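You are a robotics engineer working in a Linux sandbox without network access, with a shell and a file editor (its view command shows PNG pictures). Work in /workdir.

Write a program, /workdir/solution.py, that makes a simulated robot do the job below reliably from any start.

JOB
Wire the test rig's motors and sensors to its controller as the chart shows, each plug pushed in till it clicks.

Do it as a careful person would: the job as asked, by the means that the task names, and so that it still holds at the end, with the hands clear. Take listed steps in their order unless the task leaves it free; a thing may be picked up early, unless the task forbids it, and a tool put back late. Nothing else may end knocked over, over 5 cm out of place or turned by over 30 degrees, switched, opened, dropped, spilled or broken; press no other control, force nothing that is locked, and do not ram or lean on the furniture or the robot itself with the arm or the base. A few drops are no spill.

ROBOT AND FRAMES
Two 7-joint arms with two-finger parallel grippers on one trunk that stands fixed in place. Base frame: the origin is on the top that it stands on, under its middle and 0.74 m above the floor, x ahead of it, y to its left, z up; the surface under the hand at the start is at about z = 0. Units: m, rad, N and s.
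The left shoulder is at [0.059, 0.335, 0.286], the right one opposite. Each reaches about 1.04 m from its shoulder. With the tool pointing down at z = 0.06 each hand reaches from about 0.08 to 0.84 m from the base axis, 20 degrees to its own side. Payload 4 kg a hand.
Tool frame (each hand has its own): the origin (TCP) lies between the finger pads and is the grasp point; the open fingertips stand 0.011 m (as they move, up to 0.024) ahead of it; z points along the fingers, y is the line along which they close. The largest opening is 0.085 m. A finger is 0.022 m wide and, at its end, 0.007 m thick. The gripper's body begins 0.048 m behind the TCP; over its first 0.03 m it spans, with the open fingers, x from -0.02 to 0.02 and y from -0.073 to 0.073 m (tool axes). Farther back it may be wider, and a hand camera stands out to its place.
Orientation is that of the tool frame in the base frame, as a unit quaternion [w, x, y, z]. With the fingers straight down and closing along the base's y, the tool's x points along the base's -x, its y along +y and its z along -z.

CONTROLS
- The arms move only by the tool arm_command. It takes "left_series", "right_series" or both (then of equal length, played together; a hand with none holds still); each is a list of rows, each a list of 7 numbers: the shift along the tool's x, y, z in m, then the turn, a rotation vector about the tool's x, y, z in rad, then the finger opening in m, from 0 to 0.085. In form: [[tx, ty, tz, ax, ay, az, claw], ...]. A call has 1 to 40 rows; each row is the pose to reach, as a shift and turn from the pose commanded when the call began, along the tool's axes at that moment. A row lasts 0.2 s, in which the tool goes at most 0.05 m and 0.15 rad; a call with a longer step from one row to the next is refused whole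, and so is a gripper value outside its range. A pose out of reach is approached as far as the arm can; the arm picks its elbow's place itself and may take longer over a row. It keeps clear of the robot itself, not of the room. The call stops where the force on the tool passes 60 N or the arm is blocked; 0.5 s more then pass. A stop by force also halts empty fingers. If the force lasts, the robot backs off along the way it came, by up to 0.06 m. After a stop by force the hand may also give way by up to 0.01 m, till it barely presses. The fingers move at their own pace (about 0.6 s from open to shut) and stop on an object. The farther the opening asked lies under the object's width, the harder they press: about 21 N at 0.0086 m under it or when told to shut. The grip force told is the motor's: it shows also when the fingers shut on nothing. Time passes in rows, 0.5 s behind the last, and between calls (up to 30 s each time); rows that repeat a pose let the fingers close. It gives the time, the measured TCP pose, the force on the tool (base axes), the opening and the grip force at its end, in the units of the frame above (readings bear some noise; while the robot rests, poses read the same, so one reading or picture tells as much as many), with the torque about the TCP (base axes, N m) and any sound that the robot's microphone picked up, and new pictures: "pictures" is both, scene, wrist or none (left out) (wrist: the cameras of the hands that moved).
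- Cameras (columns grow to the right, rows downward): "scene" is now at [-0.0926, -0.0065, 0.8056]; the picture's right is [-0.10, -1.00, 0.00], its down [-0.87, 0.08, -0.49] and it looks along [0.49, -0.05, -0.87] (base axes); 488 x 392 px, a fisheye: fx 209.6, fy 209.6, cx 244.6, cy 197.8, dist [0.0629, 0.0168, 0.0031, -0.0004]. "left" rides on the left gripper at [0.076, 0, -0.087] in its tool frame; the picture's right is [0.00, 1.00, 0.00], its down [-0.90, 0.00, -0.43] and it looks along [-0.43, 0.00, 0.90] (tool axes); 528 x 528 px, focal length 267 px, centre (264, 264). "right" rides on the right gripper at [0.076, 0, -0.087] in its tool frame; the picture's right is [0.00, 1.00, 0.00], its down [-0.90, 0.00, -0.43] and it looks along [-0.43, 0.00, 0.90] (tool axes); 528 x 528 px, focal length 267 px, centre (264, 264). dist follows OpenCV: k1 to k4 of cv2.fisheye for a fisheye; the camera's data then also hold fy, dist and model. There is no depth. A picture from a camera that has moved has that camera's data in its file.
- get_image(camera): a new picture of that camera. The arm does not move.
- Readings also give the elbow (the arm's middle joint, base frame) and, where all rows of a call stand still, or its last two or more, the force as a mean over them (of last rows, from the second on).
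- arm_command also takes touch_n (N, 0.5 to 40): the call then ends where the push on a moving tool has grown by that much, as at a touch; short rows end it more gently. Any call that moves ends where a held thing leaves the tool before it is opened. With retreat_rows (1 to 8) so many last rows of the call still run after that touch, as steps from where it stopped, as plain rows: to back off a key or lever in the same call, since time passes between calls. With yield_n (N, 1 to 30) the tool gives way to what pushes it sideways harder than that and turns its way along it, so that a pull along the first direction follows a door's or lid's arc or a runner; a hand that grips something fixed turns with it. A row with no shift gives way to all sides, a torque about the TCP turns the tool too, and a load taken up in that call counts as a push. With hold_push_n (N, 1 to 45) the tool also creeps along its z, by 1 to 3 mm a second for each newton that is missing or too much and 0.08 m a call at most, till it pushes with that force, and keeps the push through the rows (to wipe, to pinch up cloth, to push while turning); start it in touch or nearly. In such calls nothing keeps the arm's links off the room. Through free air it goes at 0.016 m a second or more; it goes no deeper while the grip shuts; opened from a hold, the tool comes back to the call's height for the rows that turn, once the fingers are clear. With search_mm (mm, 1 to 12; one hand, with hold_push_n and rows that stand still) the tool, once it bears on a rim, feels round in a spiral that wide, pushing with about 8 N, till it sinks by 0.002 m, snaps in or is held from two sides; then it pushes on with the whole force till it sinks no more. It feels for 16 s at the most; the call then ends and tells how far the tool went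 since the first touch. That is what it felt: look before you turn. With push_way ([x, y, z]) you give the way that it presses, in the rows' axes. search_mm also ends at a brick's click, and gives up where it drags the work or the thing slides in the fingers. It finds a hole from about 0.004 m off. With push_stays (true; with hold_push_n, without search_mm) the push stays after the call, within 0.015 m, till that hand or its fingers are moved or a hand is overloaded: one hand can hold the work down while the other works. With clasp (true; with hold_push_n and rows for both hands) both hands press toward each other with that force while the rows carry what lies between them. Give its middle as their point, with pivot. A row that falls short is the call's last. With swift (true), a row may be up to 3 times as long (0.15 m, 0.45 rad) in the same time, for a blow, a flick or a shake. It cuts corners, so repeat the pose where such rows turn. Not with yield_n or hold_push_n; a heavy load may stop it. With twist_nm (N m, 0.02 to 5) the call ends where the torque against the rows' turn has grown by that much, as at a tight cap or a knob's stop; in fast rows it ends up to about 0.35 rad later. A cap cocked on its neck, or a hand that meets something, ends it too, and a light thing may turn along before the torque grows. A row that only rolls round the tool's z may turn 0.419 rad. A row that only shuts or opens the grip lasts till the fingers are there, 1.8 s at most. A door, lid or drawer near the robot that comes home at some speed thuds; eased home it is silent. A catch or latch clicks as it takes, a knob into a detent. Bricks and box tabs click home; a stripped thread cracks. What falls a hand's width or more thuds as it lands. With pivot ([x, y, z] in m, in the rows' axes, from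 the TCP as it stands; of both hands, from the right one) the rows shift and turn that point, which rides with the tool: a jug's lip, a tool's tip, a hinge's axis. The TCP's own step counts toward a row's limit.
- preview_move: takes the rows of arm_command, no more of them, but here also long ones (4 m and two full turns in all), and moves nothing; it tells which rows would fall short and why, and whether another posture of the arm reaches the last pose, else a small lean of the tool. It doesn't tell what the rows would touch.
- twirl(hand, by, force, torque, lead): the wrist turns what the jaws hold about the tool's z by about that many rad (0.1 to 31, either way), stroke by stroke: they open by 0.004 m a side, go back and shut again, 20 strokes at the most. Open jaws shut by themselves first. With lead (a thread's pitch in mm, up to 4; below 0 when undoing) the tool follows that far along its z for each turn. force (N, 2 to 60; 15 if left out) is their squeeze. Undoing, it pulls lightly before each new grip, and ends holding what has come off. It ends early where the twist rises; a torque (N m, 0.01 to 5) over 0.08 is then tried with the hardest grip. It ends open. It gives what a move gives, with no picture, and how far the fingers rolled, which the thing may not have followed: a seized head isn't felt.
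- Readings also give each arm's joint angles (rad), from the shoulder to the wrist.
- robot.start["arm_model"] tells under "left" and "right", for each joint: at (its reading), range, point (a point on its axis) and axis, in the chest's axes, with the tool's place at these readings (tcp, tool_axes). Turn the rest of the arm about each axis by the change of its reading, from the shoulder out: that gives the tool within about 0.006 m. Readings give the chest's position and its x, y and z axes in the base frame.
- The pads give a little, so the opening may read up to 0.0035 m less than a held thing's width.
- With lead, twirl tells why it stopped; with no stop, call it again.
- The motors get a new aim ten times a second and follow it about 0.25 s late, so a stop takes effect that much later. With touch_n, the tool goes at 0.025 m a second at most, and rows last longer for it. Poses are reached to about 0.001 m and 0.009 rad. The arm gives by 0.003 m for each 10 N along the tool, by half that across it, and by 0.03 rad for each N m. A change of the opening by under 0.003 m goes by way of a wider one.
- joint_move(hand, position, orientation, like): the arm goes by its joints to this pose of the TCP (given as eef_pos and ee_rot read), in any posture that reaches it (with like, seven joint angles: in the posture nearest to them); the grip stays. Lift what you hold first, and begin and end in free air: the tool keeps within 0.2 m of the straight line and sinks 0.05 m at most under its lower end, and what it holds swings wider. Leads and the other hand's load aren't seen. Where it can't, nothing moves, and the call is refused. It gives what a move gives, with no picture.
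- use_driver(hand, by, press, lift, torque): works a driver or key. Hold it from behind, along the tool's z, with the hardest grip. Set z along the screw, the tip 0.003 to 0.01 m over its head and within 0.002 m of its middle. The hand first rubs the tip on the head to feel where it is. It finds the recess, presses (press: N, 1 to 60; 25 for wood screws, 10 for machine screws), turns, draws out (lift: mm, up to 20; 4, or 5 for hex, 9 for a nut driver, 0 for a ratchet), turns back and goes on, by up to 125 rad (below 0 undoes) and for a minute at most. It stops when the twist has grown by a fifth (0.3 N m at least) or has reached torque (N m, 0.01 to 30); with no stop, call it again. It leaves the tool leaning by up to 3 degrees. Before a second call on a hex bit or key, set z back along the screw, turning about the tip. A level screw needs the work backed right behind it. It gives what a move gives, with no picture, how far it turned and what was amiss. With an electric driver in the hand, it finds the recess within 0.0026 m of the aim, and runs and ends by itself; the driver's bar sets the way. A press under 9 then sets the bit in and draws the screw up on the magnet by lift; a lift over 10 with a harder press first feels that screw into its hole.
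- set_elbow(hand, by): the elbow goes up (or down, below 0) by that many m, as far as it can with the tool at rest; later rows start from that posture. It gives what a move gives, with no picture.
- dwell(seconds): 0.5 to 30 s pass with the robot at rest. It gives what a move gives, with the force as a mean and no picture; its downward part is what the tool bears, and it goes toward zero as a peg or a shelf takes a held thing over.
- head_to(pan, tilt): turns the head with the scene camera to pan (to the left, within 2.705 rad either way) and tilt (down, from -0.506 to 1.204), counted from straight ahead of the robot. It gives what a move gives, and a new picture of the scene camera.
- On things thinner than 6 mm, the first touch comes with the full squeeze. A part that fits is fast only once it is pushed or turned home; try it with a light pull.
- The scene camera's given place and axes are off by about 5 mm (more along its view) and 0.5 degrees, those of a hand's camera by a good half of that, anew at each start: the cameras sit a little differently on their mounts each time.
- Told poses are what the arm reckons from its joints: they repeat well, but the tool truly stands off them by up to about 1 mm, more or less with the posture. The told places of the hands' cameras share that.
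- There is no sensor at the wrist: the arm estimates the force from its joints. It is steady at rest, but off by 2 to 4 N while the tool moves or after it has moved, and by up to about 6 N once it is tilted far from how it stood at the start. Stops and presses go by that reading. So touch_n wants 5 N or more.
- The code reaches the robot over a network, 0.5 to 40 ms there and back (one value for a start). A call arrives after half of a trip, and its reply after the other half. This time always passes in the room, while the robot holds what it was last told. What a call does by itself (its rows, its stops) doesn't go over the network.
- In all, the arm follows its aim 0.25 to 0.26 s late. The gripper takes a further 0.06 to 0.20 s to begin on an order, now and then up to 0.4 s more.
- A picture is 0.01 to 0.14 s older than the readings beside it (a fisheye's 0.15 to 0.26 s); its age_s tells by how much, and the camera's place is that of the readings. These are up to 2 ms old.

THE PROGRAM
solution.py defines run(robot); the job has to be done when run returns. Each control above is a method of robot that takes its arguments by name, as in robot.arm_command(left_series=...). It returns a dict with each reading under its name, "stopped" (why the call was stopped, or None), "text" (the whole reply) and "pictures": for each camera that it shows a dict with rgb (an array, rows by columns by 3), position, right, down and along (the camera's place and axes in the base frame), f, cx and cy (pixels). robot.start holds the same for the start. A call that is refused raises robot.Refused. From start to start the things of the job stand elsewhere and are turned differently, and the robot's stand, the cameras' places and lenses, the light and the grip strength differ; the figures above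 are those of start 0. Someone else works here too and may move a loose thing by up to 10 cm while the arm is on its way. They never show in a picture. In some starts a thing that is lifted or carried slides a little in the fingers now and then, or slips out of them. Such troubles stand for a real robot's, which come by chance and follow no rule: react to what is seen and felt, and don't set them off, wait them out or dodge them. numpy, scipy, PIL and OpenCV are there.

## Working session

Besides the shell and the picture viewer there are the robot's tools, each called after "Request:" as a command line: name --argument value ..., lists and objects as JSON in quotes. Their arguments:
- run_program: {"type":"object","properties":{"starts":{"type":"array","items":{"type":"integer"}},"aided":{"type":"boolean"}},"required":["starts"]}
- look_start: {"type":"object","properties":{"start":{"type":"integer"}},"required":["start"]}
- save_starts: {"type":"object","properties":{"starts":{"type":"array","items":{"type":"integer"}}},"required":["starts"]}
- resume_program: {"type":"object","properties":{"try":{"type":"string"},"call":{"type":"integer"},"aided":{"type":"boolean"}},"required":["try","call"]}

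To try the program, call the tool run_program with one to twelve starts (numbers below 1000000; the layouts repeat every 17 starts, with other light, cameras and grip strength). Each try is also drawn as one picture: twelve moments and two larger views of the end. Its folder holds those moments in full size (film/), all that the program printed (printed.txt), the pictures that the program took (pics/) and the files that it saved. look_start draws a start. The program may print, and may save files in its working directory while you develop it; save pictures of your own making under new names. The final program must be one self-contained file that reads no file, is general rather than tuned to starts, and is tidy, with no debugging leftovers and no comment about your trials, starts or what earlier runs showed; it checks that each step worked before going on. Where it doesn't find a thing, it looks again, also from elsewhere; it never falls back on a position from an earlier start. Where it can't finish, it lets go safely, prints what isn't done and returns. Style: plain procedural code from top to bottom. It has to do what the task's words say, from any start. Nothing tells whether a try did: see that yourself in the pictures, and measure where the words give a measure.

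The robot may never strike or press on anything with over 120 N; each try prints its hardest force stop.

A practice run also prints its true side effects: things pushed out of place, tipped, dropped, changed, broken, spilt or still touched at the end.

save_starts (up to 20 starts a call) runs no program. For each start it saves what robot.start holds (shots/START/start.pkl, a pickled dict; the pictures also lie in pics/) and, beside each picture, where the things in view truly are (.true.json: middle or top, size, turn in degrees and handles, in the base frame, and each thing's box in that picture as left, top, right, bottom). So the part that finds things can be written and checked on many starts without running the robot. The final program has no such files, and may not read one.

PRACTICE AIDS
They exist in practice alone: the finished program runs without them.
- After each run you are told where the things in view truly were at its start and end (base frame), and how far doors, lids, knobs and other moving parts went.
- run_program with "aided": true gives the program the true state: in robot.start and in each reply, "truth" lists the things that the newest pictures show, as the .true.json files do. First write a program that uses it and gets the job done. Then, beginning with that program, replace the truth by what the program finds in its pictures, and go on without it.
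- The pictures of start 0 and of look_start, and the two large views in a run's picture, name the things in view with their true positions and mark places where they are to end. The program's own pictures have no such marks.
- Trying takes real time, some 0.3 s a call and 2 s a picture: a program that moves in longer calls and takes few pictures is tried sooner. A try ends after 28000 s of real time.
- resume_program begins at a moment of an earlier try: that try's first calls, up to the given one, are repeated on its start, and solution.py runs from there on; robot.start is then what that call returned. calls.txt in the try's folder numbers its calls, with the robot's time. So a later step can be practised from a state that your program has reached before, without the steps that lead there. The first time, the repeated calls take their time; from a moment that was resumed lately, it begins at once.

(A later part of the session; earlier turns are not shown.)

```bash
cd /workdir && cat src/f_skills.py; cat src/dev.py
```

```text
# ---------------------------------------------------------------- handling

def park_pose(hand):
    return np.array([0.55, 0.24 * SIDE[hand], 0.58]), tool(0.0, 0.7)


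def rise(hand, z):
    position, axes = pose(hand)
    return [(position + (z - position[2]) * UP, axes)] if position[2] < z else []


def park(hand):
    if np.linalg.norm(pose(hand)[0] - park_pose(hand)[0]) > 0.02:
        move(hand, rise(hand, 0.17) + [(np.array([0.36, 0.05 * SIDE[hand], 0.36]), tool(0.0, 0.2)), park_pose(hand)])


def bring(hand, position, axes, grip=None):
    """Take an empty hand to a pose by way of the free air over the table, the other hand out of the way."""
    park(OTHER[hand])
    path = rise(hand, 0.17) if np.linalg.norm((pose(hand)[0] - position)[:2]) > 0.04 else []
    if path and grip == OPEN:
        move(hand, path)
        path = []
    if position[2] < 0.17 and (path or pose(hand)[0][2] > 0.165):
        path.append((position + (0.17 - position[2]) * UP, axes))
    return move(hand, path + [(position, axes)], grip=grip, rest=1)


def would_reach(hand, poses):
    start = pose(hand)
    try:
        reply = state["robot"].preview_move(**{hand + "_series": [row(hand, start, *each) for each in poses]})
    except state["robot"].Refused:
        return False
    return "fall short" not in reply["text"]


def hover_pose(thing, pitch, roll):
    position, axes = grasp_pose(thing, pitch, roll)
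    return position + 0.065 * UP + (0.008 - GRIPS[grip_of(thing)]["ahead"]) * heading(thing["yaw"]), axes


def choose_plan(scene, tasks):
    """The cheapest plan that the arm can carry out, or None."""
    plans = [plan for task in tasks for plan in options(scene, task)]
    for _ in range(40):
        plan = min(plans, key=lambda each: each["cost"], default=None)
        if plan is None or plan["cost"] == np.inf:
            break
        hand, held, pitch, roll = plan["hand"], plan["held"], plan["pitch"], plan["roll"]
        if plan["action"] == "insert":
            ends = [carrying_pose(seat(plan["socket"], short), pitch) for short in (STAND_OFF, -0.004)]
        elif "spot" in plan:
            ends = [grasp_pose(moved_along(held, plan["plug"], plan["spot"]), pitch, roll)]
        else:
            cost, plan["spot"] = clear_spot(scene, plan)
            plan["cost"] += 0.4 * cost
            continue
        position, axes = hover_pose(held, pitch, roll)
        park(OTHER[hand])
        if would_reach(hand, [(position + 0.08 * UP, axes), (position, axes), grasp_pose(held, pitch, roll),
                              (position, axes), (ends[0][0] + 0.04 * UP, ends[0][1])] + ends):
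            return plan
        log("no reach", plan["action"], hand, held, pitch, roll, state["robot"].last_text)
        plan["cost"] = np.inf
    return None


def look_closely(hand, thing, pitch, roll):
    """Hover over a plug or a spot of cable and find it anew; None if it has gone or is hemmed in."""
    if not bring(hand, *hover_pose(thing, pitch, roll), GRIPS[grip_of(thing)]["opening"]):
        return None
    patch = table_map(look(hand), beside(thing, -0.03), (0.09, 0.09), 0.0008, BODY[2] / 2, thing["yaw"])
    plugs = find_plugs(patch)
    if grip_of(thing) == "cable":
        along, across = np.linspace(-0.012, 0.012, 9), np.linspace(-0.0012, 0.0012, 3)
        trials = [dict(thing, at=beside(thing, 0.0, left), yaw=thing["yaw"] + turn)
                  for left in np.arange(-0.006, 0.0061, 0.0005) for turn in np.arange(-0.3, 0.31, 0.06)]
        darkness = [read_map(patch, 1 - patch["light"], beside(trial, *np.meshgrid(along, across))).mean() for trial in trials]
        found = trials[int(np.argmax(darkness))] if max(darkness) > 0.35 else None
    else:
        found = min((dict(thing, **plug) for plug in plugs if np.linalg.norm(plug["at"] - thing["at"]) < 0.014
                     and abs(wrap(plug["yaw"] - thing["yaw"])) < 0.35),
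                    key=lambda plug: np.linalg.norm(plug["at"] - thing["at"]), default=None)
    log("close look", found, None if found is None else crowding(patch, plugs, found))
    if found is None or (crowding(patch, plugs, found) >= 1 and state["stuck"] < 4):
        return None
    return found


def let_go(hand, opening):
    set_grip(hand, opening)
    position, axes = pose(hand)
    move(hand, [(position + 0.02 * UP, axes)], step=0.01)
    move(hand, rise(hand, 0.12), step=0.03)


def close_on(hand, position, axes):
    """Come down on a grasp pose and shut the fingers. Tell whether the hand got there."""
    move(hand, [(position + 0.05 * UP, axes), (position + 0.018 * UP, axes)], step=0.015)
    settle(hand, position + 0.018 * UP, axes, 0.0008)
    if not move(hand, [(position, axes)], step=0.005, touch_n=9) and pose(hand)[0][2] > position[2] + 0.002:
        move(hand, rise(hand, 0.12), step=0.02)
        return False
    set_grip(hand, 0.0)
    return True


def take(hand, thing, pitch, roll):
    """Close the fingers on a plug or a spot of cable. Give it as last seen, or None if it isn't held."""
    grip, thing = GRIPS[grip_of(thing)], look_closely(hand, thing, pitch, roll)
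    if thing is None or not close_on(hand, *grasp_pose(thing, pitch, roll)):
        return None
    log("gap", gap(hand), "tips", (pose(hand)[0] + TIP * pose(hand)[1][:, 2])[2])
    if not grip["holds"][0] < gap(hand) < grip["holds"][1] + 0.006 * abs(roll):
        let_go(hand, grip["opening"])
        return None
    return thing


def resting_height(droop):
    """Height of a plug's middle when it lies on the table with its nose down by this angle."""
    return np.maximum(BODY[2] / 2 * np.cos(droop) + BODY[0] / 2 * abs(np.sin(droop)),
                      NOSE_HEIGHT / 2 * np.cos(droop) + (BODY[0] / 2 + NOSE) * np.sin(droop))


def fit_hold(view, hold, on_table):
    """Correct how a plug sits in the hand, along it and in its droop, by its edges as seen between the fingers."""
    along, droop = (each.reshape(-1, 1) for each in np.meshgrid(np.arange(-45, 46) * 0.0002, np.arange(-14, 28) * 0.02))
    nose = np.cos(droop) * hold["nose"] - np.sin(droop) * hold["top"]
    top = np.cos(droop) * hold["top"] + np.sin(droop) * hold["nose"]
    raised = (resting_height(droop) - BODY[2] / 2) * on_table
    middle = hold["middle"] + along * hold["nose"] + raised * (hold["top"] - 1.3 * hold["nose"])
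    image = np.log(view["rgb"] + 10)
    score = -(1.5 if on_table else 3.0) * abs(droop[:, 0]) - 40 * abs(along[:, 0])
    front, high = BODY[0] / 2 - 0.0003, BODY[2] / 2 - 0.0003
    for ahead, up, inner, outer in ((BODY[0] / 2 + NOSE, NOSE_HEIGHT / 2, 0.0005, 0.004), (front, high, 0.0005, 0.005),
                                    (-front, high, 0.0005, 0.005), (-front, -high, 0.005, 0.006),
                                    (-BODY[0] / 2, BOOT_RADIUS, 0.0, 0.001)):
        across = np.outer([-1, 1], np.linspace(inner, outer, 5)).reshape(-1, 1) * [0, 1, 0]
        points = view["tcp"] + ((middle + ahead * nose + up * top)[:, None] + across) @ view["tool"].T
        columns, rows = np.moveaxis(project(view, points).astype(np.float32), -1, 0)
        step = (cv2.remap(image, columns, rows + 1.2, cv2.INTER_LINEAR)
                - cv2.remap(image, columns, rows - 1.2, cv2.INTER_LINEAR)).mean(1)
        if up == BOOT_RADIUS:
            weight, edge = 2.0, np.clip(step.mean(1), 0, None)
        else:
            weight, edge = 1.0, np.linalg.norm(step, axis=1) / np.sqrt(3) + 2 * np.ptp(step, axis=1)
        score = score + weight * edge / (edge + 0.25)
    best = score.argmax()
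    log("hold fit", along[best, 0] * 1000, droop[best, 0], score[best])
    return {"middle": middle[best], "nose": nose[best], "top": top[best]}


def hold_of(hand, plug, on_table=True):
    """How a plug that has just been gripped sits in the hand, in the tool's axes."""
    position, axes = pose(hand)
    nose, top = axes.T @ heading(plug["yaw"]) * [1, 0, 1], axes.T @ UP * [1, 0, 1]
    nose, top = nose / np.linalg.norm(nose), top / np.linalg.norm(top)
    middle = axes.T @ (plug["at"] - position) * [1, 0, 1]
    height = plug["at"][2] + 0.002 * abs(axes[2, 1])
    middle = middle + top * (height - (position + axes @ middle)[2]) / (axes @ top)[2]
    return fit_hold(look(hand), {"middle": middle, "nose": nose, "top": top}, on_table)


def holding_pose(hold, plug, nose_up=0.0):
    """The hand's pose that brings the held plug to this place."""
    axes = Rotation.from_euler("ZY", [plug["yaw"], -nose_up]).as_matrix() @ np.array([hold["nose"], [0, 1, 0], hold["top"]])
    return plug["at"] - axes @ hold["middle"], axes


def lift_path(hand, thing, z):
    """Up from the table and back along the cable; from beside the rig, first out in front of it."""
    position, axes = pose(hand)
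    ahead = rig_coordinates(thing["at"])[0]
    out = max(0.0, ahead + 0.075) * -heading(state["rig"]["yaw"])
    back = -heading(thing["yaw"]) * (0.015 if grip_of(thing) == "body" else 0.03)
    path = [(position + 0.012 * UP if grip_of(thing) == "body" else position + 0.004 * UP + back, axes)]
    if ahead > -0.025:
        path.append((position + 0.018 * UP + out, axes))
    return path + [(position + out + back + (z - thing["at"][2]) * UP, axes)]


def carry(hand, path):
    """Carry a lead along a path. If it snags, give it slack again. Tell whether it arrived, still held."""
    start, width = pose(hand)[0], gap(hand)
    if move(hand, path, step=0.012, touch_n=10) and gap(hand) > 0.6 * width:
        return True
    position, axes = pose(hand)
    back = (start - position) * [1, 1, 0]
    log("carry stopped", position, gap(hand), np.array(state["last"][hand + "_ft_force"]))
    move(hand, [(position + back * min(1.0, 0.03 / (np.linalg.norm(back) + 1e-6)), axes)], step=0.01, touch_n=10)
    return False


def put_down(hand, position, axes, opening):
    """Lower what the hand holds to a pose on the table, and let go."""
    move(hand, [(position + 0.02 * UP, axes), (position + 0.0015 * UP, axes)], step=0.005, touch_n=9)
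    let_go(hand, opening)


def put_back(hand, taken):
    """Return a held plug to where it was taken, or as far toward there as its lead allows."""
    position, axes = pose(hand)
    outward = -heading(state["rig"]["yaw"])
    if gap(hand) > 0.0015:
        away = position + np.clip(rig_coordinates(position)[0] + 0.065, 0.0, 0.05) * outward
        above = taken[0] + np.clip(rig_coordinates(taken[0])[0] + 0.075, 0.0, 0.05) * outward + 0.05 * UP
        if position[2] > taken[0][2] + 0.02:
            move(hand, [(away, axes)], step=0.005, touch_n=14)
            carry(hand, rise(hand, CARRY_Z + 0.02) + [(above, taken[1])])
        position, axes = pose(hand)
        put_down(hand, position * [1, 1, 0] + taken[0][2] * UP, axes, GRIPS["body"]["opening"])
    else:
        let_go(hand, GRIPS["body"]["opening"])


def on_its_side(hand):
    return gap(hand) < (BODY[1] + BODY[2]) / 2


def turn_over(hand, spot):
    """Roll a held plug that lay on its side, so that it comes to lie flat."""
    for roll in (0.95, -0.95):
        axes = tool(spot["yaw"], 0.0, roll)
        position = beside(spot, 0.0, 0.0, 0.026) - TIP * axes[:, 2]
        path = [(position + 0.03 * UP, axes), (position, axes)]
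        if within_reach(hand, position, axes) and clear_of_rig(position, axes) and would_reach(hand, path):
            move(hand, path, step=0.012, touch_n=12)
            let_go(hand, GRIPS["body"]["opening"])
            return True
    return False


def shift(plan, held):
    """Lay the held plug on a clear spot."""
    hand, by = plan["hand"], grip_of(held)
    position, axes = grasp_pose(moved_along(held, plan["plug"], plan["spot"]), plan["pitch"], plan["roll"])
    z, table_z = 0.02 if by == "cable" else 0.03, pose(hand)[0][2]
    arrived = carry(hand, lift_path(hand, held, z) + [(position + z * UP, axes)])
    if not arrived:
        position, axes = pose(hand)[0] * [1, 1, 0] + table_z * UP, pose(hand)[1]
    elif plan["certain"] and plan["anchor"]:
        state["own"] = [plan["spot"]["at"]]
    if not (arrived and by == "body" and on_its_side(hand) and turn_over(hand, plan["spot"])):
        put_down(hand, position, axes, GRIPS[by]["opening"])
    return arrived


def socket_ahead(view, socket):
    """The middle of the socket that shows between the fingers, or None."""
    colours, _, points = face_patch(view, socket["left"], 0.024, SOCKET_Z - 0.022, SOCKET_Z + 0.022)
    contrast, solid = socket_response(colours)
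    offset = points - rig_point(0, socket["left"], SOCKET_Z)
    near = (abs(offset @ leftward(state["rig"]["yaw"])) < 0.009) & (abs(offset[..., 2]) < 0.009)
    best = np.unravel_index(np.argmax(np.where(near, contrast + solid, -9)), contrast.shape)
    return at_height(view, points[best], SOCKET_Z) if solid[best] > 0.0 else None


def short_of(hand, hold, socket):
    """How far the held plug still has to go to its seat."""
    return (holding_pose(hold, seat(socket))[0] - pose(hand)[0]) @ heading(state["rig"]["yaw"])


def press(hand, hold, socket, beyond):
    """A short press past the seat and back to it, too brief to shove the rig. Tell whether the latch clicked."""
    position, axes = pose(hand)
    way, short = heading(state["rig"]["yaw"]), short_of(hand, hold, socket)
    steps = (short + beyond, short + beyond, short - 0.002)
    command(hand, [row(hand, (position, axes), position + step * way, axes) for step in steps])
    log("press", beyond, short * 1000, short_of(hand, hold, socket) * 1000, heard("snap"))
    return heard("snap")


def push_in(hand, hold, socket):
    """Enter the held plug gently, feeling for the socket if it meets the rim, and press it home."""
    before = holding_pose(hold, seat(socket, NOSE + 0.005))
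    move(hand, [before], step=0.005)
    settle(hand, *before)
    entered = move(hand, [holding_pose(hold, seat(socket, 0.0065))], step=0.002, touch_n=8)
    log("entry", entered, short_of(hand, hold, socket) * 1000, np.array(state["last"][hand + "_ft_force"]))
    for beyond in (0.006, 0.009, 0.012):
        if not heard("snap") and (not entered or short_of(hand, hold, socket) > NOSE - 0.002):
            command(hand, [row(hand, pose(hand), *pose(hand))] * 3, hold_push_n=8, search_mm=4,
                    push_way=[float(v) for v in hold["nose"]])
            log("search", short_of(hand, hold, socket) * 1000)
        if heard("snap"):
            return True
        if short_of(hand, hold, socket) > NOSE - 0.002:
            return False
        if press(hand, hold, socket, beyond):
            return True
        entered = False
    return False


def fit_to_insert(hand, hold, socket):
    """Whether the plug, held like this, can be seated before the fingers meet the rig."""
    position, axes = holding_pose(hold, seat(socket))
    fingers = position + np.array([[-0.011, 0.0, TIP], [-0.011, 0.0, -0.015]]) @ axes.T
    return (not on_its_side(hand) and rig_coordinates(fingers)[0].max() < -0.001
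            and would_reach(hand, [holding_pose(hold, seat(socket, short)) for short in (STAND_OFF, -0.004)]))


def draw_out(hand, hold, plan):
    """Raise a lead's first plug so far that its other end slides out from under the finished loops."""
    side = np.sign(plan["socket"]["left"] - rig_coordinates(plan["buried"])[1])
    for slope in (0.7, 0.85, 1.0):
        for turn in (0.3, 0.15, 0.45, 0.0):
            yaw = state["rig"]["yaw"] + side * (np.pi / 2 - turn)
            at = plan["buried"] + (0.39 * np.cos(slope) + 0.065 / np.cos(turn)) * heading(yaw) + 0.39 * np.sin(slope) * UP
            high = holding_pose(hold, {"at": at, "yaw": yaw}, 0.5)
            if (rig_coordinates(at)[0] < -0.02 and within_reach(hand, *high)
                    and would_reach(hand, [high, holding_pose(hold, seat(plan["socket"], STAND_OFF))])):
                log("draw", slope, turn, at)
                return carry(hand, [high])
    log("no draw")
    return False


def insert(plan, plug, hold):
    """Carry the held plug to its socket and push it in till it clicks."""
    hand, socket, taken = plan["hand"], plan["socket"], pose(plan["hand"])
    position, axes = holding_pose(hold, seat(socket, STAND_OFF))
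    lifted = carry(hand, lift_path(hand, plug, CARRY_Z))
    if lifted and plan["buried"] is not None:
        lifted = draw_out(hand, hold, plan) or gap(hand) > GRIPS["body"]["holds"][0]
    if lifted and carry(hand, [(position + (CARRY_Z - SOCKET_Z) * UP, axes), (position, axes)]):
        log("gap", gap(hand))
        for back in (0.0, 0.012):
            move(hand, [(position - back * heading(state["rig"]["yaw"]) + 0.5 * back * UP, axes)], step=0.01)
            view = look(hand)
            mouth = socket_ahead(view, socket)
            log("mouth", None if mouth is None else (np.array(rig_coordinates(mouth))[:2] - [0, socket["left"]]) * 1000)
            if mouth is not None:
                track_rig(socket, mouth)
                break
        now = fit_hold(view, hold, False)
        if np.linalg.norm(now["middle"] - hold["middle"]) + 0.02 * np.linalg.norm(now["nose"] - hold["nose"]) > 0.002:
            hold = now
        socket["filled"] = push_in(hand, hold, socket)
    log("END", socket["filled"])
    if socket["filled"]:
        let_go(hand, RELEASE_GAP)
    else:
        put_back(hand, taken)
    return socket["filled"]


def carry_out(scene, plan):
    """Take the plan's plug and insert or shift it. Give the step that failed, or None."""
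    hand = plan["hand"]
    held = take(hand, plan["held"], plan["pitch"], plan["roll"])
    if held is None:
        return grip_of(plan["held"])
    if plan["action"] == "insert":
        hold = hold_of(hand, held)
        if fit_to_insert(hand, hold, plan["socket"]):
            return None if insert(plan, held, hold) else "insert"
        log("unfit hold")
        plan.update(action="shift", spot=clear_spot(scene, plan)[1])
        if plan["spot"] is None:
            let_go(hand, GRIPS["body"]["opening"])
            return "body"
    return None if shift(plan, held) else "shift"


def press_again(socket):
    """Grip a plug that stands in its socket and press it once more. Tell whether it clicked."""
    for hand, pitch in ((hand, pitch) for pitch in PITCHES for hand in HANDS if can_insert(hand, socket, pitch)):
        position, axes = carrying_pose(seat(socket, 0.003), pitch)
        if bring(hand, position + 0.06 * UP, axes, RELEASE_GAP) and close_on(hand, position, axes):
            clicked = gap(hand) > 0.014 and press(hand, hold_of(hand, seat(socket, 0.003), False), socket, 0.007)
            let_go(hand, RELEASE_GAP)
            return clicked
    return False


# ---------------------------------------------------------------- the job

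def ready_hands():
    """Turn both wrists over, so that they can swing to either end of a lead, and find each camera's mount."""
    for hand in sorted(HANDS, key=lambda each: -SIDE[each] * pose(each)[0][1]):
        move(hand, [(np.array([0.42, 0.24 * SIDE[hand], 0.42]), tool())], grip=OPEN)
    for hand in HANDS:
        views = [look(hand)]
        for x, y, z, like in ((0.45, 0.22, 0.42, -0.8), (0.45, 0.22, 0.42, None), (0.38, 0.12, 0.45, -0.8),
                              (0.50, 0.30, 0.50, -0.8), (0.38, 0.12, 0.45, None), (0.50, 0.30, 0.50, None)):
            q = state["last"][hand + "_joint angles"]
            posture = [0.0, 0.3, like, 1.3] if like else q[:4]
            try:
                swing(hand, [x, y * SIDE[hand], z], tool(), [*posture, -2.9, -1.6, -0.5])
                break
            except state["robot"].Refused:
                continue
        move(hand, [park_pose(hand)], rest=1)
        state["mount"][hand] = find_mount(views + [look(hand)])


def view_from(position, axes):
    """A picture from a pose, by the hand that reaches it, the one that is at work if it can."""
    for hand in sorted(HANDS, key=lambda each: round(pose(each)[0][2], 1) + 0.01 * SIDE[each] * position[1]):
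        if within_reach(hand, position, axes):
            bring(hand, position, axes, OPEN)
            return [look(hand)]
    return []


def find_rig():
    for x, y, z in ((0.21, 0.02, 0.42), (0.21, 0.15, 0.46), (0.21, -0.15, 0.46), (0.30, 0.0, 0.50)):
        for view in view_from(np.array([x, y, z]), tool()):
            state["rig"] = find_board(view)
            if state["rig"]:
                return True
    return False


def views_of_sockets(lefts):
    return [view for left in lefts for view in view_from(rig_point(-0.05, left, 0.13), tool(state["rig"]["yaw"], 0.35))]


def read_job():
    """Find the rig's sockets and pair them as the chart shows, looking from more places till both agree."""
    charts, views = [], []
    for lefts, ahead, pitch in (((0.18, 0.0, -0.18), 0.12, 0.5), ((0.24, 0.08, -0.08, -0.24), 0.10, 0.65),
                                ((0.13, -0.13), 0.16, 0.4)):
        if not find_rig():
            continue
        charts += [read_chart(view) for view in view_from(rig_point(ahead, 0, 0.36), tool(state["rig"]["yaw"], pitch))]
        views += views_of_sockets(lefts)
        state["sockets"] = [dict(socket, filled=False) for socket in read_sockets(views)]
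        state["pairs"] = max((pair_up(state["sockets"], chart) for chart in charts), key=len, default=[])
        if state["pairs"]:
            return True
    return False


def inspect_sockets():
    """Look at the sockets from close by: note the empty ones, and correct the rig's place by them."""
    popped, state["popped"] = state["popped"], False
    for view in views_of_sockets((0.18, 0.0, -0.18)):
        for seen in see_sockets(view):
            ahead, left, _ = rig_coordinates(seen["at"])
            socket = min(state["sockets"], key=lambda each: abs(each["left"] - left))
            if np.hypot(ahead, left - socket["left"]) < 0.012:
                log("empty", socket["left"], socket["filled"], ahead, left - socket["left"])
                popped = popped and not socket["filled"]
                socket["filled"] = False
                track_rig(socket, seen["at"])
    for socket in state["sockets"]:
        if popped and socket["filled"]:
            popped = not press_again(socket)


def rig_has_moved(view):
    """Whether the rig stands elsewhere than it was last seen. If so, take its new place."""
    board = find_board(view)
    if board is None:
        return False
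    ends = board["middle"] + np.outer([-0.5, 0.5], RIG_LENGTH * leftward(board["yaw"]))
    ahead, left, _ = rig_coordinates(ends)
    log("board", ahead * 1000, left.mean() * 1000)
    if abs(ahead).max() < 0.01 and abs(left.mean()) < 0.01:
        return False
    state["rig"] = board
    return True


def survey_table():
    """Look down on the table, from more places till all loose plugs show."""
    scenes = []
    for ahead, left, z in ((-0.135, 0, 0.35), (-0.12, 0, 0.47), (-0.135, 0.15, 0.37), (-0.135, -0.15, 0.37)):
        position = rig_point(ahead, left, z)
        position[0] = max(position[0], 0.19)
        for view in view_from(position, tool()):
            if not scenes and rig_has_moved(view):
                inspect_sockets()
            patch = table_map(view, rig_point(-0.14, 0, 0), (0.23, 0.52), 0.0015, BODY[2] / 2)
            seated = [seat(socket)["at"] for socket in state["sockets"] if socket["filled"]]
            plugs = [plug for plug in find_plugs(patch)
                     if all(np.linalg.norm(at_height(view, plug["at"], SOCKET_Z) - at) > 0.014 for at in seated)]
            loose = len(state["sockets"]) - len(seated)
            log("survey", len(plugs), "of", loose)
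            scenes.append({"patch": patch, "plugs": plugs[:loose]})
            if len(plugs) >= loose:
                return scenes[-1]
    return max(scenes, key=lambda scene: len(scene["plugs"]))


def lift_rig_off(plug):
    """If the rig's end stands on this plug's cable, lift that end and set it down just behind the cable."""
    ahead, left, _ = rig_coordinates(beside(plug, -np.linspace(0.02, 0.15, 27)))
    under = ahead[(abs(left) < RIG_LENGTH / 2) & (ahead > 0.002)]
    side = np.sign(left[0])
    if not len(under) or abs(rig_coordinates(plug["at"])[1]) < RIG_LENGTH / 2:
        return False
    last, inner = [socket["left"] for socket in sorted(state["sockets"], key=lambda each: -side * each["left"])[:2]]
    back, yaw, opening = min(under[0] + 0.018, 0.08), state["rig"]["yaw"], 0.78 * abs(last - inner)
    position, axes = rig_point(0.035, last, RIG_HEIGHT + 0.002), tool(yaw)
    log("lift rig", back, opening)
    for hand in sorted(HANDS, key=lambda each: -side * SIDE[each]):
        if within_reach(hand, position, axes) and bring(hand, position + 0.06 * UP, axes, opening):
            if close_on(hand, position, axes) and gap(hand) > 0.6 * opening:
                end = position + back * heading(yaw), tool(yaw - side * back / RIG_LENGTH)
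                log("rig gap", gap(hand))
                move(hand, [(position + 0.014 * UP, axes), (end[0] + 0.014 * UP, end[1]), end], step=0.003, rest=1)
            let_go(hand, opening)
            return True
    return False


def prepare():
    """Read the job, and see to it that the rig stands on none of the leads."""
    for _ in range(3):
        if not read_job():
            return False
        if not any(lift_rig_off(plug) for plug in survey_table()["plugs"]):
            break
    return True


def all_filled():
    return all(socket["filled"] for socket in state["sockets"])


def wire():
    """Insert or shift one plug after another, till all sockets are seen to be filled or nothing helps."""
    for _ in range(80):
        if state["popped"] or all_filled():
            inspect_sockets()
        if all_filled() or state["stuck"] > 15:
            return
        scene = survey_table()
        plan = choose_plan(scene, list_tasks(scene))
        if plan is None:
            log("NO PLAN")
            state["stuck"] += 3
            continue
        log("PLAN", plan["action"], plan["hand"], plan["held"], "p", plan["pitch"], "r", plan["roll"], "socket", plan["socket"]["left"], "cost", plan["cost"], plan["certain"], plan.get("spot"))
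        if plan["certain"]:
            state["own"] = [plan["plug"]["at"]] if plan["anchor"] else []
            state["others"] = [plug["at"] for plug in scene["plugs"] if plug is not plan["plug"] and plug is not plan["partner"]]
        state["doubts"] = state["doubts"] + (not plan["certain"]) if plan["anchor"] else 0
        failed = carry_out(scene, plan)
        state["stuck"] = 0 if plan["socket"]["filled"] else state["stuck"] + 1
        if failed:
            state["failures"].append((plan["held"]["at"], failed))


def run(robot):
    chest = np.array(robot.start["chest position"], float)
    state.clear()
    state.update(robot=robot, last=robot.start, grip={hand: OPEN for hand in HANDS}, mount={hand: CAMERA for hand in HANDS},
                 shoulder={hand: chest + [0.06, 0.333 * SIDE[hand], 0.0] for hand in HANDS},
                 sockets=[], pairs=[], failures=[], own=[], others=[], doubts=0, stuck=0, popped=False)
    ready_hands()
    if not prepare():
        print("Not done: the rig's sockets and the chart could not be read.")
    else:
        wire()
    for hand in HANDS:
        park(hand)
    print([int(socket["filled"]) for socket in state["sockets"]])

# ======================= development harness (not part of the final program)
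import pickle as _pk, time as _tm, traceback as _tb, sys as _sys
_REC = []
_LOG = []
def _strip(r):
    o = {k: v for k, v in r.items() if k != 'pictures'}
    o['pictures'] = {c: {k: v for k, v in p.items() if k != 'rgb'} for c, p in (r.get('pictures') or {}).items()}
    return o
class _Proxy:
    def __init__(s, robot):
        s._r = robot; s.start = robot.start; s.Refused = robot.Refused
        _REC.append(('start', {}, _strip(robot.start)))
    def __getattr__(s, name):
        f = getattr(s._r, name)
        def call(**kw):
            try: r = f(**kw)
            except s._r.Refused as e:
                _REC.append((name, kw, {'refused': str(e)})); _LOG.append('#%d REFUSED %s %s' % (len(_REC) - 1, name, e)); raise
            _REC.append((name, kw, _strip(r))); s.last_text = r['text'][-250:].replace('\n', ' ')
            std = ('stops so far', 'clock', 'left_', 'right_', 'chest', 'head pan', 'left joints allow', 'right joints allow', 'picture', 'truth')
            ex = [l for l in r['text'].split('\n') if l and not l.startswith(std)]
            if name not in ('get_image', 'preview_move') and (ex or r.get('stopped')): _LOG.append('#%d %s stopped=%s | %s' % (len(_REC) - 1, name, r.get('stopped'), ' | '.join(ex)[:300]))
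            return r
        return call
def _fmt(v):
    if isinstance(v, np.ndarray): return np.array2string(v, precision=4, suppress_small=True, max_line_width=400).replace('\n', '') if v.size < 10 else 'arr%s' % (v.shape,)
    if isinstance(v, (float, np.floating)): return '%.4f' % v
    if isinstance(v, dict): return 'pic' if 'rgb' in v else '{' + ' '.join('%s:%s' % (k, _fmt(x)) for k, x in v.items()) + '}'
    if isinstance(v, (list, tuple)): return '[' + ', '.join(_fmt(x) for x in v[:12]) + ']'
    return str(v)
def log(*a):
    _LOG.append('#%d t%.0f ' % (len(_REC) - 1, state.get('last', {}).get('clock', 0)) + ' '.join(_fmt(x) for x in a))
def _watch(name):
    f = globals()[name]
    def g(*a, **k):
        r = f(*a, **k); log(name, _fmt(list(a))[:160], '->', _fmt(r)[:700]); return r
    globals()[name] = g
for _n in globals().get('_WATCH', ()):
    if _n in globals(): _watch(_n)
_run = run
def run(robot):
    t0 = _tm.time()
    try: _run(_Proxy(robot))
    except Exception:
        _LOG.append(_tb.format_exc()); print(_tb.format_exc()[-600:])
    log('real time', _tm.time() - t0, 'cpu', _tm.process_time())
    _pk.dump(_REC, open('rec.pkl', 'wb')); open('log.txt', 'w').write('\n'.join(_LOG) + '\n')
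```

```bash
cd /workdir && ls . tmp && cat tmp/ed.py tmp/lg.py tmp/rp.py tmp/ov.py rec.py; ls tries 2>/dev/null | tail -30; nproc
```

```text
.:
build.sh
kin.py
lib0.py
main.py
pics
rec.py
runs
shots
solution.py
src
start0
tmp
vt.py

tmp:
a.png
b.png
cal.py
cal2.py
e1.py
ed.py
ends.py
exp1.py
g.png
g1.png
grid.py
held.pkl
inhand.py
lay.py
lg.py
m0.png
m1.png
mix.py
mont.py
ov.py
pics.py
push.py
rp.py
src_007
src_011
survey.py
t1.py
t10.py
t11.py
t12.py
t2.py
t3.py
t4.py
t5.py
t6.py
t7.py
t8.py
t9.py
def sub(path, old, new):
    path='/workdir/src/'+path
    s=open(path).read()
    assert s.count(old)==1, (path, old[:70], s.count(old))
    open(path,'w').write(s.replace(old,new))
def fn(path, name, new):
    """replace a whole top-level function"""
    import re
    path='/workdir/src/'+path
    s=open(path).read()
    a=s.index('\ndef %s('%name)+1
    m=re.search(r'\n\n\n(?=def |# -----)',s[a:])
    b=a+m.start()+1 if m else len(s)
    open(path,'w').write(s[:a]+new.strip('\n')+'\n'+s[b:] if new.strip() else s[:a]+s[b+2:])
# compact log: lg.py RUN [from to]; plain successes are shortened
import sys,re
run=sys.argv[1]; a=int(sys.argv[2]) if len(sys.argv)>2 else 0; b=int(sys.argv[3]) if len(sys.argv)>3 else 9999
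def num(m):
    v=float(m.group(0)); return ('%.3f'%v if abs(v)<0.5 else '%.2f'%v if abs(v)<3 else '%.1f'%v).rstrip('0').replace('0.','.',1) if abs(v)<1 else ('%.2f'%v if abs(v)<3 else '%.1f'%v)
def short(s):
    s=re.sub(r'-?\d+\.\d+',num,s); s=re.sub(r'\s+',' ',s)
    return s.replace('[ ','[').replace(' ]',']').replace('True','T').replace('False','F').replace(' None','').replace('{at:','').replace(' .006]',']').replace(' .007]',']')
out=[]; cur=[]; pend=[]
for l in open(f'/workdir/runs/{run}/log.txt'):
    m=re.match(r'#(\d+) (t\d+ )?(.*)',l)
    if not m: out.append(l.rstrip()); continue
    i=int(m.group(1)); t=m.group(3)
    if not a<=i<=b or t.startswith(('find_mount','real time')): continue
    if t.startswith('PLAN'):
        out.append(' | '.join(cur)); t=re.sub(r' sure:[\d.]+','',t[5:]).replace('socket','s').replace('cost','c').replace('yaw:','')
        cur=['#%d '%i+short(t).replace('}','')]+pend; pend=[]
    elif t.startswith('totals'): pend.append(short(t).replace('totals','tot'))
    elif t.startswith('survey'):
        n=re.findall(r'\d+',t)
        if n[0]!=n[1]: pend.append('%s/%s'%tuple(n))
    elif t.startswith('board'):
        v=[abs(float(x)) for x in re.findall(r'-?\d+\.\d*',t)]
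        if max(v)>8: pend.append(short(t))
    elif t.startswith('close look'):
        c=t.split()[-1]
        if c=='None' or float(c)>0.15: cur.append('cl '+short(c if c!='None' else 'none'))
    elif t.startswith('gap'):
        v=[float(x) for x in re.findall(r'-?\d+\.\d+',t)]
        if not 0.0145<v[0]<0.0154: cur.append('gap %.4f'%v[0]+(' tips %.4f'%v[1] if len(v)>1 else ''))
    elif t.startswith('hold fit'):
        v=[float(x) for x in t.split()[2:]]
        if abs(v[0])>2 or abs(v[1])>0.07: cur.append(short(t[5:]))
    elif t.startswith('mouth'):
        v=[abs(float(x)) for x in re.findall(r'-?\d+\.\d*',t)]
        if not v or max(v)>3.5: cur.append(short(t) if v else 'no mouth')
    elif t.startswith('entry'):
        if 'False' in t: cur.append('rim '+short(t.split()[2]))
    elif t.startswith('press'): cur.append('p'+short(t.split()[3])+t.split()[4][0])
    elif t.startswith('search'): cur.append('s'+short(t.split()[1]))
    elif t.startswith('arm_command'):
        x=[w for w in ('left the tool','pop','thud','out of reach','blocked','passes','drags','slides') if w in t]
        if x: cur.append('*'+','.join(x)+'*'+(t[t.index('(row'):][:70] if '(row' in t and 'out of reach' in t else ''))
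    elif t.startswith('empty'):
        if 'True' in t: cur.append(short(t))
    elif t.startswith('no reach'): pend.append(short(t)[:70]+'..'+short(t[t.index('(row'):])[:50] if '(row' in t else short(t)[:70])
    elif t.startswith('END'): cur.append('ok' if 'True' in t else 'FAIL')
    else: cur.append(short(t)[:110])
out.append(' | '.join(cur+pend))
print('\n'.join(o[:420] for o in out if o))
# helpers: rebuild views of a run
import sys; sys.path.insert(0,'/workdir')
from rec import *
import rec
import solution as S
def views(run):
    R=load(run); log=open(f'/workdir/runs/{run}/log.txt').read()
    m=re.findall(r'find_mount .*-> \[(.*)\]',log)
    mounts=dict(zip(S.HANDS,[np.array(x.split(),float) for x in m]))
    out={}; last=None
    class Rb:
        def get_image(s,camera): return s.r
    rb=Rb()
    chest=np.array(R[0][2]['chest position'],float)
    S.state.clear(); S.state.update(robot=rb,mount=mounts,grip={h:S.OPEN for h in S.HANDS},shoulder={h:chest+[0.06,0.333*S.SIDE[h],0] for h in S.HANDS},sockets=[],pairs=[],failures=[],own=[],others=[],doubts=0,stuck=0,popped=False)
    for i,(n,kw,r) in enumerate(R):
        if 'left_eef_pos' in r: last=r
        if n=='get_image' and kw['camera']!='scene':
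            rb.r=r; S.state['last']=last; v=S.look(kw['camera']); v['hand']=kw['camera']; v['truth']=r.get('truth'); v['last']=last; out[i]=v
    return out
# overview pictures of a run, cropped: ov.py RUN [from to] 
import sys; sys.path.insert(0,'/workdir')
from rec import *
run=sys.argv[1]; a=int(sys.argv[2]) if len(sys.argv)>2 else 0; b=int(sys.argv[3]) if len(sys.argv)>3 else 9999
cols=int(sys.argv[4]) if len(sys.argv)>4 else 4
R=load(run,False); ims=[]; last=None
for i,(n,kw,r) in enumerate(R):
    if 'left_eef_pos' in r: last=r
    for c,p in r.get('pictures',{}).items():
        if c=='scene' or not a<=i<=b or i<20: continue
        pos,ax=pose(last,c)
        if pos[2]>0.3 and pos[0]<0.33:
            im=np.ascontiguousarray(cv2.imread(p['file'])[::-1,::-1][195:480,20:508])
            cv2.putText(im,'#%d'%i,(3,14),0,0.5,(0,0,255),1); ims.append(im)
while len(ims)%cols: ims.append(ims[0]*0)
im=np.vstack([np.hstack(ims[i:i+cols]) for i in range(0,len(ims),cols)])
if cols<3: im=cv2.resize(im,None,fx=1.6,fy=1.6,interpolation=cv2.INTER_CUBIC)
cv2.imwrite('/workdir/tmp/g.png',im)
import pickle,glob,cv2,numpy as np,json,re
from scipy.spatial.transform import Rotation
np.set_printoptions(precision=4,suppress=True,linewidth=220)
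def load(run,rgb=True):
    d=glob.glob(f'/workdir/runs/{run}')[0]
    R=pickle.load(open(d+'/rec.pkl','rb'))
    files={c:sorted(glob.glob(f'{d}/pics/*_{c}.png'),key=lambda f:int(f.split('/')[-1].split('_')[0])) for c in ('left','right','scene')}
    n=dict(left=0,right=0,scene=0)
    for name,kw,r in R:
        for c,p in r.get('pictures',{}).items():
            p['file']=files[c][n[c]]; n[c]+=1
            if rgb: p['rgb']=cv2.imread(p['file'])[...,::-1].copy()
    return R
def shots(run):
    """(index, hand, picture, last reading, truth)"""
    out=[];last=None
    for i,(name,kw,r) in enumerate(load(run)):
        if 'left_eef_pos' in r: last=r
        for c,p in r.get('pictures',{}).items():
            if c!='scene': out.append((i,c,p,last,r.get('truth')))
    return out
def pose(r,h):
    w,x,y,z=r[h+'_ee_rot']; return np.array(r[h+'_eef_pos']),Rotation.from_quat([x,y,z,w]).as_matrix()
def save(f,im):
    im=np.clip(im,0,255).astype(np.uint8); cv2.imwrite(f,im[...,::-1] if im.ndim==3 else im)
2
```

```bash
cd /workdir && ls runs | tail -30; for s in 4 10 12; do echo "== $s"; python tmp/lg.py 012_start$s; done
```

```text
009_start1
009_start10
009_start12
010_start0
010_start1
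010_start10
010_start11
010_start2
010_start4
010_start7
010_start9
011_start0
011_start1
011_start10
011_start11
011_start2
011_start4
011_start7
011_start9
012_start10
012_start12
012_start13
012_start14
012_start15
012_start16
012_start3
012_start4
012_start5
012_start6
012_start8
== 4
#29 shift left [.303 -.133] -1.54 p .3 r .42 s -.195 c 1.33 T [.198 -.148] -2.08 | gap 0.0160 tips 0.0101
#43 insert left [.199 -.145] -2.02 p .08 r . s -.195 c .61 T | p-.02T | ok
#66 insert right [.296 .264] 1.18 p .18 r . s -.061 c .06 T | tot [2.00 5.0 21.8] .83 | p.485T | ok
#93 insert left [.269 -.073] -1.37 p .08 r . s -.13 c 1.42 T | p.179T | ok
#117 insert right [.24 .347] 1.59 p .08 r . s -.029 c . T | tot [1.78 15.6 21.4] .75 | p.6T | ok
#140 insert left [.255 -.164] -1.39 p .08 r . s -.261 c 1.93 T | rim 8.6 | s-.05 | ok
#167 insert right [.212 .203] 1.37 p .08 r . s .005 c . T | tot [1.35 20.9 21.1] .75 | p-.11T | ok
#194 insert right [.194 .381] 1.50 p .18 r .22 s .19 c 3.6 T | no reach insert right [.194 .381] yaw:1.50 sure:.88} .08 .1 right hand..(row 1: the arm would meet the other arm; short by | gap 0.0160 tips 0.0062 | draw .7 .3 [.264 .452 .251] | gap 0.0156 | s4.8 | p4.4F | s2.31 | p.9T | ok
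#226 insert left [.195 .088] -.74 p .08 r . s .07 c .143 T | tot [1.67 20.9 21.0] 1.37 | cl .205 | p-.97T | ok
#248 insert left [.144 -.067] -1.53 p .08 r . s .038 c 5.2 T | p-.151T | ok | NO PLAN | NO PLAN | NO PLAN | NO PLAN | NO PLAN | NO PLAN | tot [12.] 12.0 | tot [12.] 12.0 | tot [12.] 12.0 | tot [12.] 12.0 | tot [12.] 12.0 | tot [12.] 12.0
== 10
#28 insert left [.276 -.396] -1.56 p .18 r . s -.2 c .473 T | p2.01F | s.297 | ok
#51 shift right [.282 -.085 .002] .94 by:cable p . r . s -.066 c 4.3 T [.285 -.018] .93 | tot [2.67 21.3 21.8] 1.44 | cl 1.45
#57 shift right [.286 -.086 .002] .91 by:cable p . r . s -.066 c 5.9 T [.288 -.005] .79 | tot [-.441 16.1 20.6] 1.14 | cl 1.79
#63 shift right [.285 -.086 .002] .96 by:cable p . r . s -.066 c 6.4 T [.288 -.005] .79 | tot [-1.10 20.7 21.7] .85 | cl 1.67
#69 shift right [.285 -.085 .002] .96 by:cable p . r . s -.066 c 7.2 T [.288 -.005] .79 | tot [-.94 20.4 21.8] .87 | cl 2.12
#75 shift right [.284 -.086 .002] .92 by:cable p . r . s -.066 c 7.6 T [.288 -.005] .79 | tot [-.92 20.9 21.7] 1. | cl 1.45 | gap 0.0033 tips 0.0033
#90 insert left [.295 -.011] .6 p .08 r . s -.066 c .098 T | tot [.317 16.2 18.9] .98 | cl .304 | p.117F | s-.383 | ok
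#115 shift left [.284 -.224 .002] -1.41 by:cable p . r . s -.135 c 1.98 T [.255 -.379] -1.66 | gap 0.0030 tips 0.0004
#130 insert left [.26 -.38] -1.65 p .08 r .1 s -.135 c 1.58 T | gap 0.0155 tips 0.0052 | gap 0.0155 | s1.76 | p1.56F | s1.06 | ok
#158 insert right [.286 .08] 1.19 p .08 r . s -.033 c . T | tot [1.78 9.8 21.5] .9 | p-.98T | ok
#185 insert right [.269 .24] 1.42 p .08 r . s .001 c 2.72 T | p-.66T | ok
#207 shift left [.127 -.202] -1.56 p .08 r . s -.264 c 1.14 T [.262 -.157] -.371 | tot [4.9 15.0 21.2] 4.4
#221 shift left [.232 -.168] -.53 p .08 r . s -.264 c .96 F [.262 -.078] .57 | tot [12.5 21.0 21.1] 12.0 | cl .223
#235 shift left [.249 -.095] .258 by:boot p .08 r . s -.264 c .7 F [.249 -.05] .76 | tot [12.5 20.9 21.0] 12.0 | cl .17 | gap 0.0085 tips 0.0050
#249 shift right [.26 .105] 1.15 p .08 r . s -.264 c .403 F [.26 .15] 1.18 | tot [10.7 12.5 21.1] 3.0
#263 insert right [.261 .148] 1.21 p . r . s -.264 c .048 T | tot [9.3 12.5 18.2] 3.0 | p-.381T | ok
#285 insert right [.138 .2] 1.56 p .08 r . s .186 c 3.8 T | p-.374T | ok
#309 insert left [.116 -.239] -1.50 p .18 r . s .067 c .292 T | tot [6.6 13.9 21.0] .6 | cl .304 | p-1.22T | ok
#333 shift right [.182 -.143] 1.06 p -.15 r . s .266 c 4.8 T [.182 -.083] 1.30 | cl .4
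#346 insert right [.181 -.097] 1.36 p . r . s .266 c 3.7 T | draw .7 .3 [.271 .252 .251] | p-.59T | ok
#374 insert left [.085 -.173] -2.70 p .08 r . s .034 c .027 T | tot [12.] 12.0 | cl .223 | rim 10.5 | s3.1 | p2.78F | s.2 | ok
== 12
REFUSED joint_move it found no way there; nothing moved | lift rig .022 .051 | rig gap .046
#54 insert left [.414 -.237] -1.40 p .08 r . s -.202 c .336 T | *blocked* | *out of reach*(row 1: joint 1 at its end (1 is at the shoulder); short by 0.034 m an | *out of reach*(row 1: joint 1 at its end (1 is at the shoulder); short by 0.04 m and | *out of reach*(row 1: joint 1 at its end (1 is at the shoulder); short by 0.039 m an | *out of reach*(row 1: joint 1 at its end (1 is at the shoulder); short by 0.025 m a
```

```bash
cd /workdir && for s in 4 7 9; do echo "== $s"; python tmp/lg.py 011_start$s; done; cat tmp/ends.py tmp/mix.py
```

```text
== 4
REFUSED joint_move it found no way there; nothing moved | *out of reach*(row 8: the arm would meet the other arm; short by 0.009 m and 0.0 rad
#29 insert left [.302 -.133] -1.59 p . r .42 s -.198 c .57 T | gap 0.0163 tips 0.0072 | gap 0.0160 | rim 12.7 | s6.3 | p4.1F | s2.10 | p-.5T | ok
#53 insert right [.294 .261] 1.25 p .18 r . s -.064 c .06 T | tot [2.25 5.4 21.5] .84 | p1.29T | ok
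#77 insert left [.269 -.073] -1.39 p .08 r . s -.132 c 1.44 T | p.336T | ok
#100 insert right [.24 .347] 1.57 p .08 r . s -.03 c . T | tot [1.77 15.7 21.2] .87 | p.8T | ok
#122 insert left [.256 -.164] -1.37 p .08 r . s -.263 c 1.91 T | p-.093T | ok
#144 insert right [.211 .203] 1.36 p .08 r . s .003 c . T | tot [1.40 20.8 21.0] .81 | mouth [.63 -3.5] | rim 13.0 | s4.5 | p1.31F | s.71 | ok
#169 insert right [.194 .381] 1.47 p .08 r .1 s .188 c 3.1 T | gap 0.0156 tips 0.0039 | s3.1 | p1.72T | ok
#191 shift left [.169 -.053] -1.37 by:boot p .08 r . s .069 c 1.52 T [.243 .006] -.88 | tot [.86 4.9 21.0] .64 | cl .4 | gap 0.0000 tips 0.0075
#203 shift left [.169 -.051] -1.39 by:boot p .08 r . s .069 c 1.76 T [.244 -.006] -.95 | tot [-1.89 5.0 20.6] .75 | cl .33 | gap 0.0000 tips 0.0051
#216 shift left [.166 -.058] -1.46 by:boot p .08 r . s .069 c 2.36 T [.241 .002] -.94 | tot [-.94 4.3 21.0] .75 | cl .486 | gap 0.0000 tips 0.0055
#228 shift left [.167 -.064] -1.45 by:boot p .08 r . s .069 c 2.90 T [.227 -.064] -1.22 | tot [-1.30 4.1 21.] .74 | cl .54 | gap 0.0000 tips 0.0062
#240 shift left [.168 -.066] -1.48 by:boot p .08 r . s .069 c 3.5 T [.228 -.066] -1.23 | tot [-1.69 4.1 21.0] .9 | cl .56 | gap 0.0000 tips 0.0057
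#252 shift left [.163 .037 .002] -1.64 by:cable p . r . s .069 c 2.08 T [.184 .021] -1.74 | tot [-1.60 4.1 21.0] .85 | cl 4.2
#261 shift left [.17 .097 .002] -1.77 by:cable p . r . s .069 c 2.49 T [.199 .006] -1.95 | tot [-1.89 4.1 21.0] .82 | cl 2.12
#269 shift left [.169 -.069] -1.50 by:boot p .08 r . s .069 c 2.82 T [.229 -.069] -1.25 | tot [-1.86 4.2 21.] .79 | cl .4 | gap 0.0000 tips 0.0069
#281 insert left [.172 -.071] -1.56 p .08 r . s .069 c 2.64 T | tot [-1.65 4.4 21.0] .8 | cl 1.40
#290 shift left [.169 .055 .002] -1.65 by:cable p . r . s .069 c 2.47 T [.202 .004] -1.95 | tot [-1.82 4.4 21.0] .81 | cl 1.23 | gap 0.0030 tips 0.0006
#304 insert left [.17 -.01] -1.39 p .08 r . s .069 c .4 T | tot [1.21 18.7 21.] .92 | cl .4 | fit 1.00 -.08 3.7 | carry stopped [.282 .16 .092] .015 [-1.40 -6.3 0.] | FAIL
#323 insert left [.169 -.008] -1.57 p .08 r . s .069 c .9 T | tot [-1.61 20.7 21.] .94 | cl .4 | *left the tool* | carry stopped [.171 .014 .093] . [-.2 .8 1.80] | FAIL
== 7
REFUSED joint_move it found no way there; nothing moved | REFUSED joint_move it found no way there; nothing moved
#31 insert left [.29 -.368] -1.59 p .18 r .33 s -.199 c .51 T | no reach insert left [.29 -.368] yaw:-1.59 sure:.95} . .33 left hand w..(row 1: the arm would meet the other arm; short by | gap 0.0164 tips 0.0068 | gap 0.0164 | rim 13.2 | s6.5 | p5.2F | s-1.16 | ok
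#57 insert right [.292 .068] 1.28 p . r -.33 s -.065 c .18 T | tot [1.90 14.7 14.8] .97 | gap 0.0164 tips 0.0059 | gap 0.0161 | rim 10.3 | s2.45 | p-.348F | s-1.25 | ok
#82 insert left [.24 -.321] -1.54 p .08 r . s -.134 c 2.35 T | cl .4 | fit -5.4 .04 3.7 | unfit hold
#100 insert left [.24 -.262] -1.65 p .08 r . s -.134 c 2.18 T | p.289T | ok
#123 insert right [.213 .145] 1.56 p .08 r . s -.032 c .304 T | 8/7 | tot [1.58 12.2 12.6] .97 | cl .4 | p-.429T | ok
#143 insert right [.231 .024] 1.13 p .08 r . s .001 c 2.54 T | p-.271T | ok
#165 insert left [.213 -.406] -1.28 p .3 r . s -.265 c .132 T | tot [1.17 11.1 21.2] .77 | unfit hold
#181 insert left [.258 -.393] -.97 p .3 r . s -.265 c .132 T | tot [-1.76 11.3 21.1] .77 | p.164T | ok
#205 insert right [.215 .209] 1.30 p .08 r . s .186 c 3.1 T | p.262T | ok
#229 insert left [.087 -.237] -1.92 p .3 r . s .067 c .195 T | tot [.76 20.9 20.9] .55 | no reach insert left [.087 -.237] yaw:-1.92 sure:.98} .18 . left hand ..(row 1: the arm would meet the other arm; short by | p.56T | ok
#254 insert right [.078 .066] 1.69 p . r .42 s .266 c 4.2 T | gap 0.0000 tips 0.0117
#267 insert left [.169 -.361] -1.39 p . r -.42 s .034 c 4.4 T | gap 0.0164 tips 0.0070 | gap 0.0164 | rim 11.7 | s4.8 | p3.7F | s1.89 | p1.39F | s1.29 | p.79F | FAIL
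#295 shift left [.168 -.363] -1.37 p .08 r -.42 s .034 c 4.8 T [.213 -.378] -1.19 | gap 0.0000 tips 0.0078
#308 insert right [.072 .067] 1.83 p . r .42 s .266 c 4.8 T | gap 0.0000 tips 0.0118
#320 shift right [.099 -.07 .002] 1.81 by:cable p . r . s .266 c 4.9 T [.112 .008] 2.21 | gap 0.0025 tips 0.0015
#333 insert right [.102 .002] 2.46 p .08 r .1 s .266 c 2.88 T | gap 0.0155 tips 0.0051 | gap 0.0155 | p2.26F | s-2.74 | ok
#358 insert left [.124 -.186] -1.75 p .08 r . s .034 c .4 T | tot [.6] .6 | cl .4 | p-.46T | ok
== 9
REFUSED joint_move it found no way there; nothing moved
#30 insert left [.357 -.296] -1.56 p .08 r .22 s -.199 c .365 T | gap 0.0159 tips 0.0056 | gap 0.0157 | rim 10.9 | s4.6 | p3.6F | s-.023 | ok
#53 insert right [.366 .146] 1.36 p .08 r -.1 s -.065 c .056 T | tot [2.59 6.4 21.8] 1.11 | rim 10.8 | s3.4 | p.347T | ok
#76 insert left [.327 -.147] -1.56 p .08 r . s -.134 c 1.54 T | p.053T | ok
#102 insert right [.314 .239] 1.56 p .08 r . s -.032 c . T | tot [2.54 13.9 19.3] 1.54 | p1.04T | ok
#124 insert left [.294 -.291] -1.36 p .08 r . s -.264 c 2.54 T | p2.66F | s-.156 | ok
#146 insert right [.261 .088] 1.30 p .08 r . s .001 c .143 T | tot [1.48 20.1 21.1] .71 | cl .277 | p.005T | ok
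#167 insert right [.244 .299] 1.56 p .08 r . s .186 c 3.1 T | p.142T | ok
#191 insert left [.197 -.164] -1.69 p .08 r . s .067 c .4 T | tot [.9 21.0 21.0] .69 | cl .4 | p-1.89T | ok
#216 insert right [.182 .14] 1.53 p .08 r . s .266 c 3.6 T | p.73T | ok
#241 insert left [.183 -.079] -1.66 p .08 r . s .035 c . T | tot [.69] .69 | p-.67T | ok
# last overviews of several runs: ends.py prefix n starts...
import sys; sys.path.insert(0,'/workdir')
from rec import *
pre=sys.argv[1]; idx=[int(x) for x in sys.argv[2].split(',')]; rows=[]
for s in sys.argv[3:]:
    R=load(f'{pre}_start{s}',False); ims=[]; last=None
    for i,(n,kw,r) in enumerate(R):
        if 'left_eef_pos' in r: last=r
        for c,p in r.get('pictures',{}).items():
            if c=='scene' or i<20: continue
            pos,ax=pose(last,c)
            if pos[2]>0.3 and pos[0]<0.33: ims.append((i,p['file']))
    row=[]
    for k in idx:
        i,f=ims[max(k,-len(ims))]
        im=np.ascontiguousarray(cv2.imread(f)[::-1,::-1][195:450,20:508]); cv2.putText(im,'s%s #%d'%(s,i),(3,14),0,0.5,(0,0,255),1); row.append(im)
    rows.append(np.hstack(row))
cv2.imwrite('/workdir/tmp/g.png',np.vstack(rows))
# mix.py RUN:i RUN:i ... overview pictures nearest before record i
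import sys; sys.path.insert(0,'/workdir')
from rec import *
ims=[]; cols=3
for a in sys.argv[1:]:
    run,idx=a.split(':'); pre,s=run.split('_'); R=load(f'{pre}_start{s}',False); have=[]; last=None
    for i,(n,kw,r) in enumerate(R):
        if 'left_eef_pos' in r: last=r
        for c,p in r.get('pictures',{}).items():
            if c!='scene' and i>20 and pose(last,c)[0][2]>0.3 and pose(last,c)[0][0]<0.33: have.append((i,p['file']))
    for k in idx.split(','):
        i,f=[h for h in have if h[0]<=int(k)][-1]
        im=np.ascontiguousarray(cv2.imread(f)[::-1,::-1][195:450,30:498]); cv2.putText(im,'s%s #%d'%(s,i),(3,14),0,0.5,(0,0,255),1); ims.append(im)
while len(ims)%cols: ims.append(ims[0]*0)
cv2.imwrite('/workdir/tmp/g.png',np.vstack([np.hstack(ims[i:i+cols]) for i in range(0,len(ims),cols)]))
```

```bash
cd /workdir && ls runs/012_start4 && python tmp/mix.py 012_4:194,248,290 012_10:207,221,235 012_10:249,263,400
```

```text
calls.txt
film
film.png
log.txt
pics
printed.txt
rec.pkl
solution.py
```

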